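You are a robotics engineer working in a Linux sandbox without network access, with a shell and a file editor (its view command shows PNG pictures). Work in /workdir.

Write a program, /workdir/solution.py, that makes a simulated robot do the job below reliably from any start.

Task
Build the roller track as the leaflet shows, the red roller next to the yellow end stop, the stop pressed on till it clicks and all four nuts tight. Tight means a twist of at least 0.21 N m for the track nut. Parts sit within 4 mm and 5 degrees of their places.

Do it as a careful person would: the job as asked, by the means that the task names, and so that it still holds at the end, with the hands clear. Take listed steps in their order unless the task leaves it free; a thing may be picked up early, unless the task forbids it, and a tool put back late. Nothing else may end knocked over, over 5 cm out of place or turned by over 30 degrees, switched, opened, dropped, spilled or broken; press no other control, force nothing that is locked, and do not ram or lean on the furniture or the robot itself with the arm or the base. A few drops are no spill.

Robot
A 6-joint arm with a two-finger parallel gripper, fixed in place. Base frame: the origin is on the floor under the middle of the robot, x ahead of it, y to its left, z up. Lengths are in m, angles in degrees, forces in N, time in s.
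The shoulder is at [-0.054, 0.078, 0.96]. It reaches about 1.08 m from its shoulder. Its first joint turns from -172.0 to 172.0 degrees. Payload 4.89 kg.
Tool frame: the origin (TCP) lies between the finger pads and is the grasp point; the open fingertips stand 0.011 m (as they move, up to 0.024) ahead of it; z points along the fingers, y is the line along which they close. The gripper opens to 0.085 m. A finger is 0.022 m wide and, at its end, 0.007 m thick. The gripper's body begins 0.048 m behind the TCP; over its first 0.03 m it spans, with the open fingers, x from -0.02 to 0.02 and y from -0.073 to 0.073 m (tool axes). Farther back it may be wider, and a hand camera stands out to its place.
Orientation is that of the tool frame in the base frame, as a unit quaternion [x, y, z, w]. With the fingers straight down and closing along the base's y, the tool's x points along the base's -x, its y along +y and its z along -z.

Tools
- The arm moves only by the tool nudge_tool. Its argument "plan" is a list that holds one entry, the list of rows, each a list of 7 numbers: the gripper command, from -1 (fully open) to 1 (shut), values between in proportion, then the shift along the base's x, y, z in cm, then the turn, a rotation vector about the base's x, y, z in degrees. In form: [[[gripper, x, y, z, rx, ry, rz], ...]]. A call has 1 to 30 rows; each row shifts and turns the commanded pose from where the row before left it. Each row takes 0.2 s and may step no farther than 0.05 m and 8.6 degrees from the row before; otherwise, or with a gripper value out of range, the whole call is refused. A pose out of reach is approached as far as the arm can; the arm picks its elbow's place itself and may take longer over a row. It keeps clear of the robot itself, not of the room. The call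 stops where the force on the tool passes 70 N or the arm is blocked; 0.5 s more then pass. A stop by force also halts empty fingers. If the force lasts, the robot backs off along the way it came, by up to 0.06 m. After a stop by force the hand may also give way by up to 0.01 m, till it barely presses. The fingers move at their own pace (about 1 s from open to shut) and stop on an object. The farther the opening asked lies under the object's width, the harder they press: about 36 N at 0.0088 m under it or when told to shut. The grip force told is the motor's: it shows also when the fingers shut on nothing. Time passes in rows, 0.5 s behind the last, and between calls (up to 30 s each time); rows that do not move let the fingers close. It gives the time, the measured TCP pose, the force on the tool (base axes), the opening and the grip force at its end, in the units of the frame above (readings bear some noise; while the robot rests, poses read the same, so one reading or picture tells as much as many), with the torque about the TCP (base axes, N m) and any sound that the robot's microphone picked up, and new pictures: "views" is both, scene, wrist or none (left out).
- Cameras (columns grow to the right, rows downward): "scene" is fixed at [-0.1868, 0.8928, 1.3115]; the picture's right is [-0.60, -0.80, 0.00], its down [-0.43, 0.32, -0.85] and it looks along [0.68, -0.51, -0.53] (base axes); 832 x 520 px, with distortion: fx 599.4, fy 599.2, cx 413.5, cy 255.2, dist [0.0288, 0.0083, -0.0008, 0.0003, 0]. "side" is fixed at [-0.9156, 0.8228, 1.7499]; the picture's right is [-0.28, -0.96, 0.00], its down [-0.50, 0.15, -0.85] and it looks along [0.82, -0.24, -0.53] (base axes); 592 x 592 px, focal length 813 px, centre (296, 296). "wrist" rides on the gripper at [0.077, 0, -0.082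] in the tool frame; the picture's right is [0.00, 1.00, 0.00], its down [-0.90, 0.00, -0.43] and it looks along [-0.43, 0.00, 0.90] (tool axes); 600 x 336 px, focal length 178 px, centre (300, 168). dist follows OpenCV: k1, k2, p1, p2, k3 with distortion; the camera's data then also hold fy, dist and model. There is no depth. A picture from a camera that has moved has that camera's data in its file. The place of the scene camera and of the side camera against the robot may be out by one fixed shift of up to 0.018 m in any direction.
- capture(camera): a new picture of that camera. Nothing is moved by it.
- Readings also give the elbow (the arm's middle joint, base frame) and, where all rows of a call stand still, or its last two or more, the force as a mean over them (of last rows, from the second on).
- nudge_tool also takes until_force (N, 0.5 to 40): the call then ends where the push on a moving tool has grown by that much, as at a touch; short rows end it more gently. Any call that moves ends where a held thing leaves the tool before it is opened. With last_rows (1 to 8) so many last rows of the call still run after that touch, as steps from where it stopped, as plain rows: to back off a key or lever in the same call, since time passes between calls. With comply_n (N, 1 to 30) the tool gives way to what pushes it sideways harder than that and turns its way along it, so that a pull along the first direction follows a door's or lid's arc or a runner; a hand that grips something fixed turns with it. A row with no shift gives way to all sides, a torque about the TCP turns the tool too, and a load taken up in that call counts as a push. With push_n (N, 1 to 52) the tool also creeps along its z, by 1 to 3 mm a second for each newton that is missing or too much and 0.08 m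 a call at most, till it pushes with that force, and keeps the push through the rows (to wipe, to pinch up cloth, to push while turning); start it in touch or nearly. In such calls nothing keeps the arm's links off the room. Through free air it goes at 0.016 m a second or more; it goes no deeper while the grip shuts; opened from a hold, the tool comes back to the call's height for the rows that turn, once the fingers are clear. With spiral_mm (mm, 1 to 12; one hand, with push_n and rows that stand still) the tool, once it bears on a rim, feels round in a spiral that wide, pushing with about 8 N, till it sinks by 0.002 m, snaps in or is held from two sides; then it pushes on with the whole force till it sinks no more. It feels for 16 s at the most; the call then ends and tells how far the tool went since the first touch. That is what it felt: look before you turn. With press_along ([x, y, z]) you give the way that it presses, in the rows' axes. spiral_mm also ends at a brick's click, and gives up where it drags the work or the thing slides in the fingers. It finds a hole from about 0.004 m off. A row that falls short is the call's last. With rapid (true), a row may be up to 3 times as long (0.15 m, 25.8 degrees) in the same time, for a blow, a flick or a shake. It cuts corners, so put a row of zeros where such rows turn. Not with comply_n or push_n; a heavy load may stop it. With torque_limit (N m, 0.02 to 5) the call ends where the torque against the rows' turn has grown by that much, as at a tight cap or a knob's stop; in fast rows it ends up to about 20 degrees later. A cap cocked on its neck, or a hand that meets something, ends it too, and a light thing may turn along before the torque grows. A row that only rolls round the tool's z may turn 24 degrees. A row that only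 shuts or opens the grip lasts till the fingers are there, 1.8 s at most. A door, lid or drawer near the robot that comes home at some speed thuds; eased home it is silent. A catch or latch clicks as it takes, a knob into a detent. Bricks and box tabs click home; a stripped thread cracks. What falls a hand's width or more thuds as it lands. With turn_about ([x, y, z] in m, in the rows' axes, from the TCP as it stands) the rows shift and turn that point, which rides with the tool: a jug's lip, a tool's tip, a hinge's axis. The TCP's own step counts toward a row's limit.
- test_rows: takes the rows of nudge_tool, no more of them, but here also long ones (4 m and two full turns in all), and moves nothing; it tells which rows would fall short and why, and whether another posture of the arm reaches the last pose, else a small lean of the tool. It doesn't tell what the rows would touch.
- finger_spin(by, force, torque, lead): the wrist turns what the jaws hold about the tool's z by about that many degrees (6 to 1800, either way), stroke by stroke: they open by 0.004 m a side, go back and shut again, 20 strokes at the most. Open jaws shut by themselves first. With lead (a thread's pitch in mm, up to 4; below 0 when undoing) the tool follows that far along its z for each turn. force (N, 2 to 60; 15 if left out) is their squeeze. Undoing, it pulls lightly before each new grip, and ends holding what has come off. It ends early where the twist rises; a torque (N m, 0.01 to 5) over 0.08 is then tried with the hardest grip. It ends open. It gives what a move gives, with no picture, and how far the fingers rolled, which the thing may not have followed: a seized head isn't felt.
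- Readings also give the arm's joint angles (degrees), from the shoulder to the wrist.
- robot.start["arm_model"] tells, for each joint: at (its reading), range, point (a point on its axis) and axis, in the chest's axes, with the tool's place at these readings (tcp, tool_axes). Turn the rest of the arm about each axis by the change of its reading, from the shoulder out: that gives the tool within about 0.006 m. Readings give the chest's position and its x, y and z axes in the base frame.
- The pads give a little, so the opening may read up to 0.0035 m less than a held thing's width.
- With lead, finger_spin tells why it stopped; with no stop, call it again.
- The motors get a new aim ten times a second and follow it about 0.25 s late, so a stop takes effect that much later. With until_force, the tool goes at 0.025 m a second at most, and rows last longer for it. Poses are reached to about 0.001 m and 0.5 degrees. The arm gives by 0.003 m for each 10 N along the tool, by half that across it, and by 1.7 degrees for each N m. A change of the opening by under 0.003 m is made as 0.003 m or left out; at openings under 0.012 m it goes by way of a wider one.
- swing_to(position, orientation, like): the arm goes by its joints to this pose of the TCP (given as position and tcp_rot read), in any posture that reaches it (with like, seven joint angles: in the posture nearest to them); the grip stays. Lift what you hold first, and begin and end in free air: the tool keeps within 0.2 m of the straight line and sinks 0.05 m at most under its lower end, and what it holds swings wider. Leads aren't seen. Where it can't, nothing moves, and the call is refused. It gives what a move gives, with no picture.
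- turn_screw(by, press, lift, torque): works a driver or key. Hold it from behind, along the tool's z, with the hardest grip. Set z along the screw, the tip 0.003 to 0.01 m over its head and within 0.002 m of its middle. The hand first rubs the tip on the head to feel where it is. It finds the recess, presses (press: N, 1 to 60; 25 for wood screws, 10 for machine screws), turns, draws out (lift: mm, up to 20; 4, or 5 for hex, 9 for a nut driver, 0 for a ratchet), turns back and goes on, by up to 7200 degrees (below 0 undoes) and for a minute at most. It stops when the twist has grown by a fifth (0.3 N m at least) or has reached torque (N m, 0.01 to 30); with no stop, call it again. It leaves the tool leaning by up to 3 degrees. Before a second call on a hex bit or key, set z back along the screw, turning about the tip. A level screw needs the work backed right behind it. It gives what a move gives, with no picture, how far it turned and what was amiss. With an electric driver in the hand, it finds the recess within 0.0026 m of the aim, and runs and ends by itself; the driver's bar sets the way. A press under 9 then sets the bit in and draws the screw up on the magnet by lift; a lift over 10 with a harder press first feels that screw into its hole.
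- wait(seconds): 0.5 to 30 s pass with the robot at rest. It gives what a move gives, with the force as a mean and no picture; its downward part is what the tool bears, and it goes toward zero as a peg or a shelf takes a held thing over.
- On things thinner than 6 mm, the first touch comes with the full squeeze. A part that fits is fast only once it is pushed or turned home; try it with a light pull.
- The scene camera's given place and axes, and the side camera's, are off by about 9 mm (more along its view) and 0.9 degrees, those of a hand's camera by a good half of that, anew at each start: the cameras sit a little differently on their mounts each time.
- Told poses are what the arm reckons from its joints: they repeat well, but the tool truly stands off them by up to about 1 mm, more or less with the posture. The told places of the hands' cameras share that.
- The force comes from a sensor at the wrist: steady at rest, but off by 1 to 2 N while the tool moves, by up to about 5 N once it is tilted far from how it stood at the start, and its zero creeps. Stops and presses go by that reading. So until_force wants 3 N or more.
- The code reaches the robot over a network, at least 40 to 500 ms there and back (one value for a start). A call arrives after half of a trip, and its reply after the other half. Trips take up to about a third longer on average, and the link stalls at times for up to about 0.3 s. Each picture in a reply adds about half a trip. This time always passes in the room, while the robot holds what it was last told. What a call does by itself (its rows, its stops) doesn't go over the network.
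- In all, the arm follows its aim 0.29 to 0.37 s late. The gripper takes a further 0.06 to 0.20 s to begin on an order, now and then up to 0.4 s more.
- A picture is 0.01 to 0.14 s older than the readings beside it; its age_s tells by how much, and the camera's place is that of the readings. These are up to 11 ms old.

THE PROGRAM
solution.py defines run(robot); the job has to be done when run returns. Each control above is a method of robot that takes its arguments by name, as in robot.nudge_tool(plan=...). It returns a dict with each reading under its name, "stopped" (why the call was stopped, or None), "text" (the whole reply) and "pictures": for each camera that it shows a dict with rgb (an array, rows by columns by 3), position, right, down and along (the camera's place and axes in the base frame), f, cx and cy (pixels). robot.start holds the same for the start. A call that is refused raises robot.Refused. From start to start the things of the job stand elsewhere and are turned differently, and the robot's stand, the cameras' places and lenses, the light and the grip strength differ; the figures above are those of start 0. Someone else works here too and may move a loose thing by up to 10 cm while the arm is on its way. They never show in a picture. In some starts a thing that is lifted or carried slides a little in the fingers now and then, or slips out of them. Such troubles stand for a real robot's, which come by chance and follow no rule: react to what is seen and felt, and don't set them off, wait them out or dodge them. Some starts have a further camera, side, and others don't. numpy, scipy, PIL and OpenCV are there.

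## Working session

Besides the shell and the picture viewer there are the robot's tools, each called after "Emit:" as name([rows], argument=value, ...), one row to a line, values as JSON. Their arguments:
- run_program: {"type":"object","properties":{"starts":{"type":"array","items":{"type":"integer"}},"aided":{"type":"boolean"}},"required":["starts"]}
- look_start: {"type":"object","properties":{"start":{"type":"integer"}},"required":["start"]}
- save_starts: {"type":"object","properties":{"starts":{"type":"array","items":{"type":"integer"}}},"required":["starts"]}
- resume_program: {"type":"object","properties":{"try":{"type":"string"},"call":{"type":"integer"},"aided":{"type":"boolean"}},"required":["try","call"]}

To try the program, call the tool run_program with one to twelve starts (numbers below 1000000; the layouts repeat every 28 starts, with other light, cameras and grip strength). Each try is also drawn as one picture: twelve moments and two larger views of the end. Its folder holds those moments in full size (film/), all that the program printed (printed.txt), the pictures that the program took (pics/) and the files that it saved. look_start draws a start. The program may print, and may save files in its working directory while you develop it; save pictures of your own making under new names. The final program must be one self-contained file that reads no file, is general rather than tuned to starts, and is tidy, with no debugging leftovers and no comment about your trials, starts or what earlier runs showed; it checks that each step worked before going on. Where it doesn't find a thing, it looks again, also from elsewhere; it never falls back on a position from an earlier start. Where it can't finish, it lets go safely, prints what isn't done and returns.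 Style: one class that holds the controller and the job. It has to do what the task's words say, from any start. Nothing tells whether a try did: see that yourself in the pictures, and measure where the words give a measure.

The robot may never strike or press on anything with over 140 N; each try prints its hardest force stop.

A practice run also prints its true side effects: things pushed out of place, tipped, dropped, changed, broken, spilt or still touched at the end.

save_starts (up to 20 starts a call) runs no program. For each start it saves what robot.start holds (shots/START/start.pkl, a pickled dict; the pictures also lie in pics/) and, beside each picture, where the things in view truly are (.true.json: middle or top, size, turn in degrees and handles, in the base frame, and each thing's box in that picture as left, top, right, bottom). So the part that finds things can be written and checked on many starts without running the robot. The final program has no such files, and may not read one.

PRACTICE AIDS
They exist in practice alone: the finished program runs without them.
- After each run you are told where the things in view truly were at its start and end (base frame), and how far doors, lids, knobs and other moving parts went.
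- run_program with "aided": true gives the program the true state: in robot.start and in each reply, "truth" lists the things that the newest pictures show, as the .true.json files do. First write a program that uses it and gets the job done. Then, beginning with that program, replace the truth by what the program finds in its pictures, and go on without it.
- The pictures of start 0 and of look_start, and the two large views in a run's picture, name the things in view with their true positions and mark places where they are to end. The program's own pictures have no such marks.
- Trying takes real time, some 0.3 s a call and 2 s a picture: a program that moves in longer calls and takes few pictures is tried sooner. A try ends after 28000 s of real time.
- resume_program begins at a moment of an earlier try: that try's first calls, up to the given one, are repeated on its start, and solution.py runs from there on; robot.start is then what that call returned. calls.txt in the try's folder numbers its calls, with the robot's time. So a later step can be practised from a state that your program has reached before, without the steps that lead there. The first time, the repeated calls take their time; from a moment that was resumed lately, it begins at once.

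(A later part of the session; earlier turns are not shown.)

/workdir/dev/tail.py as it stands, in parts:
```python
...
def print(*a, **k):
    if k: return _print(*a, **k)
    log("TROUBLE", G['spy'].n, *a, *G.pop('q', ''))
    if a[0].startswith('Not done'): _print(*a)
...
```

Emit:
run_program(starts=[251,254,227,228,229,230,231,232,233,234])

```text
start 251: the program ran to its end; ended at 1353 s after 545 calls; force stops 0; side effects: none; picture: runs/037_start251/film.png
truly, at the start (base frame, m): track bed middle [0.922, -0.085, 0.769], turned -87.0 degrees; side rail middle [0.891, -0.29, 0.755], turned 3.0 degrees; keeper bar middle [0.947, -0.386, 0.755], turned 7.0 degrees; side rail middle [0.846, -0.594, 0.755], turned 8.0 degrees; keeper bar middle [0.954, -0.441, 0.755], turned 7.0 degrees; track roller middle [0.81, 0.229, 0.76], turned -65.0 degrees; track roller middle [0.828, 0.19, 0.76], turned -65.0 degrees; track roller middle [0.846, 0.152, 0.76], turned -65.0 degrees; track roller middle [0.755, 0.346, 0.76], turned -65.0 degrees; track roller middle [0.773, 0.307, 0.76], turned -65.0 degrees; brake roller middle [0.791, 0.268, 0.76], turned -65.0 degrees; track nut middle [0.681, 0.058, 0.748], turned 21.0 degrees; track nut middle [0.738, 0.012, 0.748], turned -34.0 degrees; track nut middle [0.753, -0.061, 0.748], turned -32.0 degrees; track nut middle [0.682, -0.085, 0.748], turned 100.0 degrees; end stop middle [0.724, -0.186, 0.749], turned -89.0 degrees
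truly, at the end (base frame, m): track bed middle [0.84, -0.089, 0.769], turned -87.0 degrees; side rail middle [0.752, -0.093, 0.763], turned -87.0 degrees; keeper bar middle [0.928, -0.084, 0.781], turned -87.0 degrees; side rail middle [0.928, -0.083, 0.763], turned -87.0 degrees; keeper bar middle [0.753, -0.093, 0.781], turned -87.0 degrees; track roller middle [0.839, -0.067, 0.772], turned -87.0 degrees; track roller middle [0.837, -0.023, 0.772], turned -87.0 degrees; track roller middle [0.835, 0.019, 0.772], turned -87.0 degrees; track roller middle [0.844, -0.152, 0.772], turned -87.0 degrees; track roller middle [0.841, -0.109, 0.772], turned -87.0 degrees; brake roller middle [0.846, -0.195, 0.772], turned -87.0 degrees; track nut middle [0.745, 0.043, 0.792], turned 136.0 degrees; track nut middle [0.76, -0.229, 0.792], turned -162.0 degrees; track nut middle [0.936, -0.22, 0.792], turned -78.0 degrees; track nut middle [0.921, 0.052, 0.792], turned 160.0 degrees; end stop middle [0.848, -0.229, 0.779], turned 93.0 degrees

start 254: the program ran to its end; ended at 1432 s after 644 calls; force stops 0; side effects: none; picture: runs/037_start254/film.png
truly, at the start (base frame, m): track bed middle [0.665, 0.551, 0.769], turned -37.0 degrees; side rail middle [0.799, 0.366, 0.755], turned 52.0 degrees; keeper bar middle [0.956, 0.288, 0.755], turned 69.0 degrees; side rail middle [0.841, 0.313, 0.755], turned 46.0 degrees; keeper bar middle [1.008, 0.267, 0.755], turned 69.0 degrees; track roller middle [0.41, 0.778, 0.76], turned -25.0 degrees; track roller middle [0.449, 0.76, 0.76], turned -25.0 degrees; track roller middle [0.488, 0.742, 0.76], turned -25.0 degrees; track roller middle [0.293, 0.833, 0.76], turned -25.0 degrees; track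 roller middle [0.332, 0.814, 0.76], turned -25.0 degrees; brake roller middle [0.371, 0.796, 0.76], turned -25.0 degrees; track nut middle [0.453, 0.546, 0.748], turned -44.0 degrees; track nut middle [0.384, 0.511, 0.748], turned 156.0 degrees; track nut middle [0.499, 0.468, 0.748], turned -84.0 degrees; track nut middle [0.439, 0.437, 0.748], turned 82.0 degrees; end stop middle [0.581, 0.299, 0.749], turned 86.0 degrees
truly, at the end (base frame, m): track bed middle [0.645, 0.524, 0.769], turned -38.0 degrees; side rail middle [0.59, 0.455, 0.763], turned -38.0 degrees; keeper bar middle [0.698, 0.594, 0.781], turned -38.0 degrees; side rail middle [0.698, 0.594, 0.763], turned -38.0 degrees; keeper bar middle [0.591, 0.455, 0.781], turned -37.0 degrees; track roller middle [0.627, 0.538, 0.772], turned -38.0 degrees; track roller middle [0.593, 0.565, 0.772], turned -38.0 degrees; track roller middle [0.559, 0.591, 0.772], turned -38.0 degrees; track roller middle [0.695, 0.486, 0.772], turned -38.0 degrees; track roller middle [0.661, 0.512, 0.772], turned -38.0 degrees; brake roller middle [0.729, 0.459, 0.772], turned -38.0 degrees; track nut middle [0.591, 0.677, 0.792], turned 20.0 degrees; track nut middle [0.483, 0.538, 0.792], turned -73.0 degrees; track nut middle [0.699, 0.372, 0.792], turned 145.0 degrees; track nut middle [0.806, 0.511, 0.792], turned 0.0 degrees; end stop middle [0.756, 0.438, 0.779], turned 142.0 degrees
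Fitting a rail: it slipped out of the fingers.
Fitting a nut: it slipped out of the fingers.
Fitting a stop: it slipped out of the fingers.
Fitting a stop: the stop is not where it was seen.
Fitting a stop: it slipped out of the fingers.

start 227: the program ran to its end; ended at 1189 s after 518 calls; force stops 0; side effects: none; picture: runs/037_start227/film.png
truly, at the start (base frame, m): track bed middle [0.701, 0.423, 0.769], turned -44.0 degrees; side rail middle [0.81, 0.243, 0.755], turned 39.0 degrees; keeper bar middle [0.919, 0.144, 0.755], turned 27.0 degrees; side rail middle [0.847, 0.191, 0.755], turned 46.0 degrees; keeper bar middle [0.944, 0.094, 0.755], turned 27.0 degrees; track roller middle [0.471, 0.642, 0.76], turned -36.0 degrees; track roller middle [0.506, 0.616, 0.76], turned -36.0 degrees; track roller middle [0.541, 0.591, 0.76], turned -36.0 degrees; track roller middle [0.368, 0.719, 0.76], turned -36.0 degrees; track roller middle [0.402, 0.693, 0.76], turned -36.0 degrees; brake roller middle [0.437, 0.667, 0.76], turned -36.0 degrees; track nut middle [0.47, 0.428, 0.748], turned -90.0 degrees; track nut middle [0.442, 0.367, 0.748], turned -19.0 degrees; track nut middle [0.605, 0.325, 0.748], turned 146.0 degrees; track nut middle [0.518, 0.352, 0.748], turned -120.0 degrees; end stop middle [0.587, 0.212, 0.749], turned 35.0 degrees
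truly, at the end (base frame, m): track bed middle [0.701, 0.423, 0.769], turned -44.0 degrees; side rail middle [0.64, 0.36, 0.763], turned -44.0 degrees; keeper bar middle [0.761, 0.486, 0.781], turned -44.0 degrees; side rail middle [0.762, 0.486, 0.763], turned -44.0 degrees; keeper bar middle [0.641, 0.359, 0.781], turned -44.0 degrees; track roller middle [0.686, 0.438, 0.772], turned -44.0 degrees; track roller middle [0.654, 0.469, 0.772], turned -44.0 degrees; track roller middle [0.624, 0.498, 0.772], turned -44.0 degrees; track roller middle [0.747, 0.379, 0.772], turned -44.0 degrees; track roller middle [0.716, 0.409, 0.772], turned -44.0 degrees; brake roller middle [0.778, 0.349, 0.772], turned -44.0 degrees; track nut middle [0.664, 0.58, 0.792], turned -44.0 degrees; track nut middle [0.86, 0.392, 0.792], turned -83.0 degrees; track nut middle [0.542, 0.454, 0.792], turned -91.0 degrees; track nut middle [0.738, 0.265, 0.792], turned 108.0 degrees; end stop middle [0.803, 0.325, 0.779], turned 136.0 degrees

start 228: the program ran to its end; ended at 1339 s after 556 calls; force stops 0; side effects: none; picture: runs/037_start228/film.png
truly, at the start (base frame, m): track bed middle [0.944, -0.029, 0.769], turned 98.0 degrees; side rail middle [0.919, -0.297, 0.755], turned 6.0 degrees; keeper bar middle [0.898, -0.375, 0.755], turned 0.0 degrees; side rail middle [0.849, -0.504, 0.755], turned -4.0 degrees; keeper bar middle [0.898, -0.431, 0.755], turned 0.0 degrees; track roller middle [0.804, 0.287, 0.76], turned -73.0 degrees; track roller middle [0.816, 0.246, 0.76], turned -73.0 degrees; track roller middle [0.828, 0.204, 0.76], turned -73.0 degrees; track roller middle [0.766, 0.41, 0.76], turned -73.0 degrees; track roller middle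 [0.779, 0.369, 0.76], turned -73.0 degrees; brake roller middle [0.791, 0.328, 0.76], turned -73.0 degrees; track nut middle [0.678, 0.092, 0.748], turned -68.0 degrees; track nut middle [0.777, 0.076, 0.748], turned 110.0 degrees; track nut middle [0.779, 0.0, 0.748], turned -177.0 degrees; track nut middle [0.775, -0.052, 0.748], turned 161.0 degrees; end stop middle [0.708, -0.141, 0.749], turned 120.0 degrees
truly, at the end (base frame, m): track bed middle [0.843, -0.042, 0.769], turned 97.0 degrees; side rail middle [0.755, -0.053, 0.763], turned -83.0 degrees; keeper bar middle [0.93, -0.031, 0.781], turned -83.0 degrees; side rail middle [0.931, -0.031, 0.763], turned -83.0 degrees; keeper bar middle [0.756, -0.054, 0.781], turned -83.0 degrees; track roller middle [0.847, -0.064, 0.772], turned -83.0 degrees; track roller middle [0.852, -0.106, 0.772], turned -83.0 degrees; track roller middle [0.857, -0.149, 0.772], turned -83.0 degrees; track roller middle [0.834, 0.022, 0.772], turned -83.0 degrees; track roller middle [0.841, -0.021, 0.772], turned -83.0 degrees; brake roller middle [0.829, 0.064, 0.772], turned -82.0 degrees; track nut middle [0.948, -0.166, 0.792], turned -135.0 degrees; track nut middle [0.738, 0.081, 0.792], turned -117.0 degrees; track nut middle [0.913, 0.104, 0.792], turned -113.0 degrees; track nut middle [0.773, -0.188, 0.792], turned 34.0 degrees; end stop middle [0.825, 0.098, 0.779], turned -83.0 degrees
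Fitting a nut: the nut did not get tight.

start 229: the program ran to its end; ended at 1315 s after 566 calls; force stops 0; side effects: none; picture: runs/037_start229/film.png
truly, at the start (base frame, m): track bed middle [0.734, 0.466, 0.769], turned 135.0 degrees; side rail middle [0.857, 0.29, 0.755], turned 53.0 degrees; keeper bar middle [0.922, 0.141, 0.755], turned 32.0 degrees; side rail middle [0.853, 0.194, 0.755], turned 48.0 degrees; keeper bar middle [0.952, 0.093, 0.755], turned 32.0 degrees; track roller middle [0.491, 0.672, 0.76], turned -29.0 degrees; track roller middle [0.529, 0.651, 0.76], turned -29.0 degrees; track roller middle [0.566, 0.63, 0.76], turned -29.0 degrees; track roller middle [0.379, 0.735, 0.76], turned -29.0 degrees; track roller middle [0.416, 0.714, 0.76], turned -29.0 degrees; brake roller middle [0.454, 0.693, 0.76], turned -29.0 degrees; track nut middle [0.49, 0.421, 0.748], turned 127.0 degrees; track nut middle [0.556, 0.429, 0.748], turned 134.0 degrees; track nut middle [0.528, 0.293, 0.748], turned -19.0 degrees; track nut middle [0.601, 0.344, 0.748], turned -118.0 degrees; end stop middle [0.631, 0.254, 0.749], turned -101.0 degrees
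truly, at the end (base frame, m): track bed middle [0.706, 0.439, 0.769], turned 135.0 degrees; side rail middle [0.644, 0.375, 0.763], turned -45.0 degrees; keeper bar middle [0.768, 0.502, 0.781], turned -45.0 degrees; side rail middle [0.768, 0.501, 0.763], turned -45.0 degrees; keeper bar middle [0.644, 0.376, 0.781], turned -45.0 degrees; track roller middle [0.722, 0.423, 0.772], turned -44.0 degrees; track roller middle [0.753, 0.393, 0.772], turned -45.0 degrees; track roller middle [0.783, 0.363, 0.772], turned -45.0 degrees; track roller middle [0.66, 0.484, 0.772], turned -45.0 degrees; track roller middle [0.692, 0.453, 0.772], turned -45.0 degrees; brake roller middle [0.631, 0.514, 0.772], turned -44.0 degrees; track nut middle [0.741, 0.281, 0.792], turned -8.0 degrees; track nut middle [0.671, 0.597, 0.792], turned -136.0 degrees; track nut middle [0.547, 0.472, 0.792], turned 102.0 degrees; track nut middle [0.865, 0.406, 0.792], turned -171.0 degrees; end stop middle [0.606, 0.538, 0.779], turned 136.0 degrees
Fitting a rail: it slipped out of the fingers.

start 230: the program ran to its end; ended at 1236 s after 476 calls; force stops 0; side effects: none; picture: runs/037_start230/film.png
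truly, at the start (base frame, m): track bed middle [0.622, 0.503, 0.769], turned -48.0 degrees; side rail middle [0.787, 0.334, 0.755], turned 47.0 degrees; keeper bar middle [0.839, 0.229, 0.755], turned 55.0 degrees; side rail middle [0.787, 0.274, 0.755], turned 45.0 degrees; keeper bar middle [0.885, 0.197, 0.755], turned 55.0 degrees; track roller middle [0.362, 0.719, 0.76], turned -45.0 degrees; track roller middle [0.392, 0.688, 0.76], turned -45.0 degrees; track roller middle [0.423, 0.658, 0.76], turned -45.0 degrees; track roller middle [0.271, 0.81, 0.76], turned -45.0 degrees; track roller middle [0.301, 0.78, 0.76], turned -45.0 degrees; brake roller middle [0.332, 0.749, 0.76], turned -45.0 degrees; track nut middle [0.359, 0.492, 0.748], turned -175.0 degrees; track nut middle [0.527, 0.366, 0.748], turned -82.0 degrees; track nut middle [0.434, 0.421, 0.748], turned 85.0 degrees; track nut middle [0.504, 0.424, 0.748], turned 130.0 degrees; end stop middle [0.588, 0.206, 0.749], turned -39.0 degrees
truly, at the end (base frame, m): track bed middle [0.622, 0.503, 0.769], turned -48.0 degrees; side rail middle [0.558, 0.445, 0.763], turned -48.0 degrees; keeper bar middle [0.687, 0.563, 0.781], turned -48.0 degrees; side rail middle [0.687, 0.563, 0.763], turned -48.0 degrees; keeper bar middle [0.558, 0.444, 0.781], turned -48.0 degrees; track roller middle [0.609, 0.52, 0.772], turned -48.0 degrees; track roller middle [0.578, 0.552, 0.772], turned -48.0 degrees; track roller middle [0.549, 0.584, 0.772], turned -48.0 degrees; track roller middle [0.665, 0.456, 0.772], turned -48.0 degrees; track roller middle [0.636, 0.488, 0.772], turned -48.0 degrees; brake roller middle [0.694, 0.425, 0.772], turned -48.0 degrees; track nut middle [0.779, 0.462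, 0.792], turned 89.0 degrees; track nut middle [0.596, 0.663, 0.792], turned -16.0 degrees; track nut middle [0.649, 0.343, 0.792], turned -53.0 degrees; track nut middle [0.466, 0.544, 0.792], turned -109.0 degrees; end stop middle [0.717, 0.399, 0.779], turned 132.0 degrees

start 231: the program ran to its end; ended at 1095 s after 473 calls; force stops 0; side effects: none; picture: runs/037_start231/film.png
truly, at the start (base frame, m): track bed middle [0.692, 0.426, 0.769], turned -45.0 degrees; side rail middle [0.853, 0.293, 0.755], turned -144.0 degrees; keeper bar middle [0.984, 0.192, 0.755], turned 34.0 degrees; side rail middle [0.945, 0.295, 0.755], turned 45.0 degrees; keeper bar middle [1.016, 0.146, 0.755], turned 34.0 degrees; track roller middle [0.442, 0.648, 0.76], turned -20.0 degrees; track roller middle [0.482, 0.633, 0.76], turned -20.0 degrees; track roller middle [0.523, 0.619, 0.76], turned -20.0 degrees; track roller middle [0.32, 0.691, 0.76], turned -20.0 degrees; track roller middle [0.361, 0.677, 0.76], turned -20.0 degrees; brake roller middle [0.401, 0.662, 0.76], turned -20.0 degrees; track nut middle [0.454, 0.417, 0.748], turned -91.0 degrees; track nut middle [0.528, 0.371, 0.748], turned 113.0 degrees; track nut middle [0.5, 0.317, 0.748], turned 20.0 degrees; track nut middle [0.627, 0.236, 0.748], turned 51.0 degrees; end stop middle [0.679, 0.17, 0.749], turned 134.0 degrees
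truly, at the end (base frame, m): track bed middle [0.691, 0.426, 0.769], turned -45.0 degrees; side rail middle [0.629, 0.365, 0.763], turned 135.0 degrees; keeper bar middle [0.753, 0.488, 0.781], turned -45.0 degrees; side rail middle [0.754, 0.488, 0.763], turned -45.0 degrees; keeper bar middle [0.629, 0.364, 0.781], turned -45.0 degrees; track roller middle [0.677, 0.441, 0.772], turned -45.0 degrees; track roller middle [0.646, 0.473, 0.772], turned -45.0 degrees; track roller middle [0.615, 0.503, 0.772], turned -45.0 degrees; track roller middle [0.736, 0.381, 0.772], turned -45.0 degrees; track roller middle [0.706, 0.411, 0.772], turned -45.0 degrees; brake roller middle [0.767, 0.35, 0.772], turned -45.0 degrees; track nut middle [0.658, 0.584, 0.792], turned -54.0 degrees; track nut middle [0.533, 0.46, 0.792], turned -134.0 degrees; track nut middle [0.85, 0.392, 0.792], turned -33.0 degrees; track nut middle [0.725, 0.267, 0.792], turned -60.0 degrees; end stop middle [0.791, 0.326, 0.779], turned -45.0 degrees

start 232: the program ran to its end; ended at 1088 s after 478 calls; force stops 0; side effects: none; picture: runs/037_start232/film.png
truly, at the start (base frame, m): track bed middle [0.596, 0.46, 0.769], turned -48.0 degrees; side rail middle [0.72, 0.301, 0.755], turned 46.0 degrees; keeper bar middle [0.831, 0.268, 0.755], turned 42.0 degrees; side rail middle [0.755, 0.271, 0.755], turned 46.0 degrees; keeper bar middle [0.868, 0.226, 0.755], turned 42.0 degrees; track roller middle [0.347, 0.695, 0.76], turned -55.0 degrees; track roller middle [0.371, 0.66, 0.76], turned -55.0 degrees; track roller middle [0.396, 0.625, 0.76], turned -55.0 degrees; track roller middle [0.273, 0.801, 0.76], turned -55.0 degrees; track roller middle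 [0.298, 0.766, 0.76], turned -55.0 degrees; brake roller middle [0.322, 0.73, 0.76], turned -55.0 degrees; track nut middle [0.383, 0.46, 0.748], turned -17.0 degrees; track nut middle [0.297, 0.469, 0.748], turned 160.0 degrees; track nut middle [0.426, 0.354, 0.748], turned -143.0 degrees; track nut middle [0.482, 0.335, 0.748], turned -18.0 degrees; end stop middle [0.549, 0.233, 0.749], turned 130.0 degrees
truly, at the end (base frame, m): track bed middle [0.595, 0.46, 0.769], turned -48.0 degrees; side rail middle [0.529, 0.402, 0.763], turned -48.0 degrees; keeper bar middle [0.661, 0.519, 0.781], turned -48.0 degrees; side rail middle [0.661, 0.519, 0.763], turned -48.0 degrees; keeper bar middle [0.529, 0.402, 0.781], turned -48.0 degrees; track roller middle [0.582, 0.477, 0.772], turned -48.0 degrees; track roller middle [0.552, 0.51, 0.772], turned -48.0 degrees; track roller middle [0.523, 0.541, 0.772], turned -48.0 degrees; track roller middle [0.638, 0.412, 0.772], turned -48.0 degrees; track roller middle [0.609, 0.445, 0.772], turned -48.0 degrees; brake roller middle [0.666, 0.38, 0.772], turned -48.0 degrees; track nut middle [0.439, 0.503, 0.792], turned 81.0 degrees; track nut middle [0.752, 0.417, 0.792], turned 74.0 degrees; track nut middle [0.62, 0.3, 0.792], turned 89.0 degrees; track nut middle [0.57, 0.62, 0.792], turned 46.0 degrees; end stop middle [0.689, 0.355, 0.779], turned -48.0 degrees

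start 233: the program ran to its end; ended at 1095 s after 515 calls; force stops 0; side effects: none; picture: runs/037_start233/film.png
truly, at the start (base frame, m): track bed middle [0.721, 0.431, 0.769], turned -33.0 degrees; side rail middle [0.815, 0.245, 0.755], turned 45.0 degrees; keeper bar middle [0.939, 0.133, 0.755], turned 62.0 degrees; side rail middle [0.888, 0.229, 0.755], turned 42.0 degrees; keeper bar middle [0.988, 0.107, 0.755], turned 62.0 degrees; track roller middle [0.472, 0.633, 0.76], turned -32.0 degrees; track roller middle [0.509, 0.61, 0.76], turned -32.0 degrees; track roller middle [0.545, 0.587, 0.76], turned -32.0 degrees; track roller middle [0.363, 0.702, 0.76], turned -32.0 degrees; track roller middle [0.399, 0.679, 0.76], turned -32.0 degrees; brake roller middle [0.436, 0.656, 0.76], turned -32.0 degrees; track nut middle [0.419, 0.454, 0.748], turned 112.0 degrees; track nut middle [0.514, 0.404, 0.748], turned -29.0 degrees; track nut middle [0.563, 0.351, 0.748], turned -129.0 degrees; track nut middle [0.545, 0.288, 0.748], turned -71.0 degrees; end stop middle [0.632, 0.242, 0.749], turned -103.0 degrees
truly, at the end (base frame, m): track bed middle [0.704, 0.406, 0.769], turned -33.0 degrees; side rail middle [0.654, 0.332, 0.763], turned -33.0 degrees; keeper bar middle [0.752, 0.48, 0.781], turned -33.0 degrees; side rail middle [0.751, 0.479, 0.763], turned -33.0 degrees; keeper bar middle [0.655, 0.333, 0.781], turned -33.0 degrees; track roller middle [0.685, 0.417, 0.772], turned -33.0 degrees; track roller middle [0.649, 0.442, 0.772], turned -33.0 degrees; track roller middle [0.613, 0.465, 0.772], turned -33.0 degrees; track roller middle [0.757, 0.371, 0.772], turned -33.0 degrees; track roller middle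 [0.72, 0.394, 0.772], turned -33.0 degrees; brake roller middle [0.793, 0.347, 0.772], turned -33.0 degrees; track nut middle [0.866, 0.405, 0.792], turned 54.0 degrees; track nut middle [0.638, 0.554, 0.792], turned 45.0 degrees; track nut middle [0.542, 0.407, 0.792], turned 37.0 degrees; track nut middle [0.769, 0.258, 0.792], turned 166.0 degrees; end stop middle [0.821, 0.328, 0.779], turned 146.0 degrees

start 234: the program ran to its end; ended at 1233 s after 519 calls; force stops 0; side effects: none; picture: runs/037_start234/film.png
truly, at the start (base frame, m): track bed middle [0.684, 0.501, 0.769], turned -39.0 degrees; side rail middle [0.842, 0.269, 0.755], turned 53.0 degrees; keeper bar middle [0.866, 0.195, 0.755], turned 45.0 degrees; side rail middle [0.96, 0.09, 0.755], turned -121.0 degrees; keeper bar middle [0.906, 0.155, 0.755], turned 45.0 degrees; track roller middle [0.373, 0.652, 0.76], turned -31.0 degrees; track roller middle [0.41, 0.63, 0.76], turned -31.0 degrees; track roller middle [0.447, 0.608, 0.76], turned -31.0 degrees; track roller middle [0.263, 0.718, 0.76], turned -31.0 degrees; track roller middle [0.299, 0.696, 0.76], turned -31.0 degrees; brake roller middle [0.336, 0.674, 0.76], turned -31.0 degrees; track nut middle [0.435, 0.449, 0.748], turned -26.0 degrees; track nut middle [0.362, 0.429, 0.748], turned -157.0 degrees; track nut middle [0.473, 0.405, 0.748], turned 69.0 degrees; track nut middle [0.565, 0.401, 0.748], turned -108.0 degrees; end stop middle [0.611, 0.313, 0.749], turned -7.0 degrees
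truly, at the end (base frame, m): track bed middle [0.67, 0.484, 0.769], turned -39.0 degrees; side rail middle [0.614, 0.415, 0.763], turned -39.0 degrees; keeper bar middle [0.725, 0.552, 0.781], turned -39.0 degrees; side rail middle [0.725, 0.552, 0.763], turned 141.0 degrees; keeper bar middle [0.615, 0.415, 0.781], turned -39.0 degrees; track roller middle [0.654, 0.498, 0.772], turned -39.0 degrees; track roller middle [0.619, 0.525, 0.772], turned -39.0 degrees; track roller middle [0.586, 0.552, 0.772], turned -39.0 degrees; track roller middle [0.719, 0.443, 0.772], turned -39.0 degrees; track roller middle [0.686, 0.471, 0.772], turned -39.0 degrees; brake roller middle [0.754, 0.417, 0.772], turned -39.0 degrees; track nut middle [0.509, 0.501, 0.792], turned 83.0 degrees; track nut middle [0.831, 0.467, 0.792], turned 127.0 degrees; track nut middle [0.62, 0.638, 0.792], turned 138.0 degrees; track nut middle [0.721, 0.33, 0.792], turned 145.0 degrees; end stop middle [0.78, 0.395, 0.779], turned 141.0 degrees
```

```bash
cd /workdir && ls runs/037_start228 && cat runs/037_start228/printed.txt && grep -n "finger_spin" runs/037_start228/calls.txt | cut -c1-260
```

```text
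calls.txt
film
film.png
pics
printed.txt
solution.py
Fitting a nut: the nut did not get tight.
347:347 761.0 s finger_spin
379:379 863.1 s finger_spin
381:381 873.4 s finger_spin
383:383 883.6 s finger_spin
385:385 893.6 s finger_spin
387:387 903.9 s finger_spin
405:405 966.0 s finger_spin
446:446 1084.2 s finger_spin
487:487 1207.2 s finger_spin
```

View /workdir/runs/037_start228/film.png

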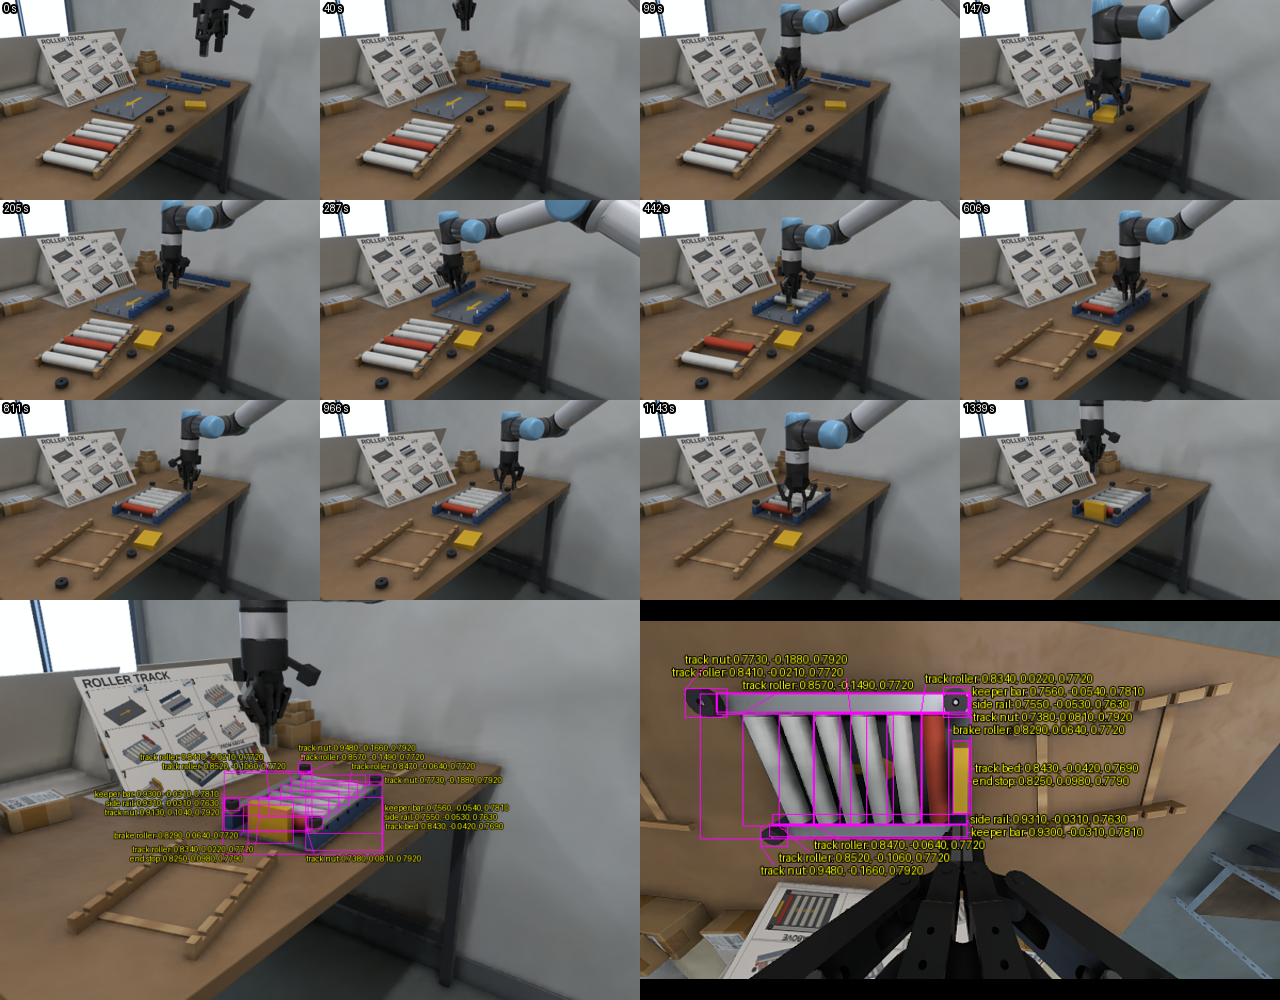

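```bash
cd /workdir && sed -n 365,410p runs/037_start228/calls.txt; cat > solution.py <<'E'
def run(robot):
    print(robot.start["text"][:900])
    r = robot.finger_spin(by=90, torque=0.36, lead=1)
    print(r["stopped"]); print(r["text"][:1200])
E
```

```text
365 810.8 s nudge_tool
366 812.9 s nudge_tool
367 814.0 s nudge_tool
368 816.9 s nudge_tool
369 820.6 s nudge_tool
370 824.3 s nudge_tool
371 828.0 s nudge_tool
372 831.9 s nudge_tool
373 835.4 s nudge_tool
374 839.7 s nudge_tool
375 844.4 s nudge_tool
376 848.3 s nudge_tool
377 852.7 s nudge_tool
378 855.0 s nudge_tool
379 863.1 s finger_spin
380 864.9 s nudge_tool
381 873.4 s finger_spin
382 875.2 s nudge_tool
383 883.6 s finger_spin
384 885.4 s nudge_tool
385 893.6 s finger_spin
386 895.5 s nudge_tool
387 903.9 s finger_spin
388 905.1 s nudge_tool
389 909.4 s nudge_tool
390 912.2 s nudge_tool
391 915.0 s nudge_tool
392 917.8 s nudge_tool
393 920.5 s nudge_tool
394 925.8 s nudge_tool
395 927.4 s nudge_tool
396 929.0 s nudge_tool
397 930.7 s nudge_tool
398 932.2 s nudge_tool
399 935.9 s nudge_tool
400 939.8 s nudge_tool
401 943.5 s nudge_tool
402 947.3 s nudge_tool
403 949.6 s nudge_tool
404 951.3 s nudge_tool
405 966.0 s finger_spin
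406 967.2 s nudge_tool
407 969.1 s nudge_tool
408 970.5 s nudge_tool
409 973.4 s nudge_tool
410 974.7 s nudge_tool
```

Emit:
resume_program(try="037_start228", call=378)

```text
start 228: the program ran to its end; ended at 863 s after 1 calls; force stops 0; side effects: none; picture: runs/038_start228/film.png
truly, at the start (base frame, m): track bed middle [0.944, -0.029, 0.769], turned 98.0 degrees; side rail middle [0.919, -0.297, 0.755], turned 6.0 degrees; keeper bar middle [0.898, -0.375, 0.755], turned 0.0 degrees; side rail middle [0.849, -0.504, 0.755], turned -4.0 degrees; keeper bar middle [0.898, -0.431, 0.755], turned 0.0 degrees; track roller middle [0.804, 0.287, 0.76], turned -73.0 degrees; track roller middle [0.816, 0.246, 0.76], turned -73.0 degrees; track roller middle [0.828, 0.204, 0.76], turned -73.0 degrees; track roller middle [0.766, 0.41, 0.76], turned -73.0 degrees; track roller middle [0.779, 0.369, 0.76], turned -73.0 degrees; brake roller middle [0.791, 0.328, 0.76], turned -73.0 degrees; track nut middle [0.678, 0.092, 0.748], turned -68.0 degrees; track nut middle [0.777, 0.076, 0.748], turned 110.0 degrees; track nut middle [0.779, 0.0, 0.748], turned -177.0 degrees; track nut middle [0.775, -0.052, 0.748], turned 161.0 degrees; end stop middle [0.708, -0.141, 0.749], turned 120.0 degrees
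truly, at the end (base frame, m): track bed middle [0.843, -0.042, 0.769], turned 97.0 degrees; side rail middle [0.755, -0.053, 0.763], turned -83.0 degrees; keeper bar middle [0.931, -0.031, 0.781], turned -83.0 degrees; side rail middle [0.931, -0.031, 0.763], turned -83.0 degrees; keeper bar middle [0.756, -0.054, 0.781], turned -83.0 degrees; track roller middle [0.847, -0.064, 0.772], turned -83.0 degrees; track roller middle [0.852, -0.106, 0.772], turned -83.0 degrees; track roller middle [0.857, -0.149, 0.772], turned -83.0 degrees; track roller middle [0.834, 0.022, 0.772], turned -83.0 degrees; track roller middle [0.841, -0.021, 0.772], turned -83.0 degrees; brake roller middle [0.83, 0.064, 0.772], turned -83.0 degrees; track nut middle [0.948, -0.166, 0.792], turned -135.0 degrees; track nut middle [0.723, 0.466, 0.748], turned 160.0 degrees; track nut middle [0.676, 0.283, 0.748], turned -143.0 degrees; track nut middle [0.773, -0.188, 0.794], turned -123.0 degrees; end stop middle [0.687, 0.195, 0.749], turned 17.0 degrees
time: 855.0
position: [0.7728, -0.1879, 0.8107]
tcp_rot: [0.129, 0.992, 0.0, 0.001]
wrist_force: [0.9, 0.0, -0.1]
ft_torque: [-0.01, 0.11, -0.01]
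width: 0.0376
grasp_force: 0.0
joint angles: [-25.2, 44.1, 0.0, 78.8, 122.9, 90.0, -10.4]
elbow: [0.33, -0.1199, 1.265]
joints allow a turn about the tool's z of: [180.0, -160.0]
chest position: [0.0001, 0.0001, 0.96]
chest axes: [[1.0, 0.0, 0.0], [0.0, 1.0, 0.0], [0.0, 0.0, 1.0]]
None
time: 863.1
position: [0.7729, -0.1877, 0.8104]
tcp_rot: [0.793, 0.609, -0.001, 0.001]
wrist_force: [0.4, -0.1, -0.4]
mean force: [0.3, -0.03, -0.08]
ft_torque: [-0.01, 0.04, -0.01]
width: 0.0408
grasp_force: 0.1
joint angles: [-25.1, 44.1, 0.0, 78.7, 122.9, 90.2, 79.8]
elbow: [0.3309, -0.1191, 1.265]
chest position: [0.0001, 0.0001, 0.96]
chest axes: [[1.0, 0.0, 0.0], [0.0, 1.0, 0.0], [0.0, 0.0, 1.0]]
fingers rolled: 90.0
strokes: 2
```

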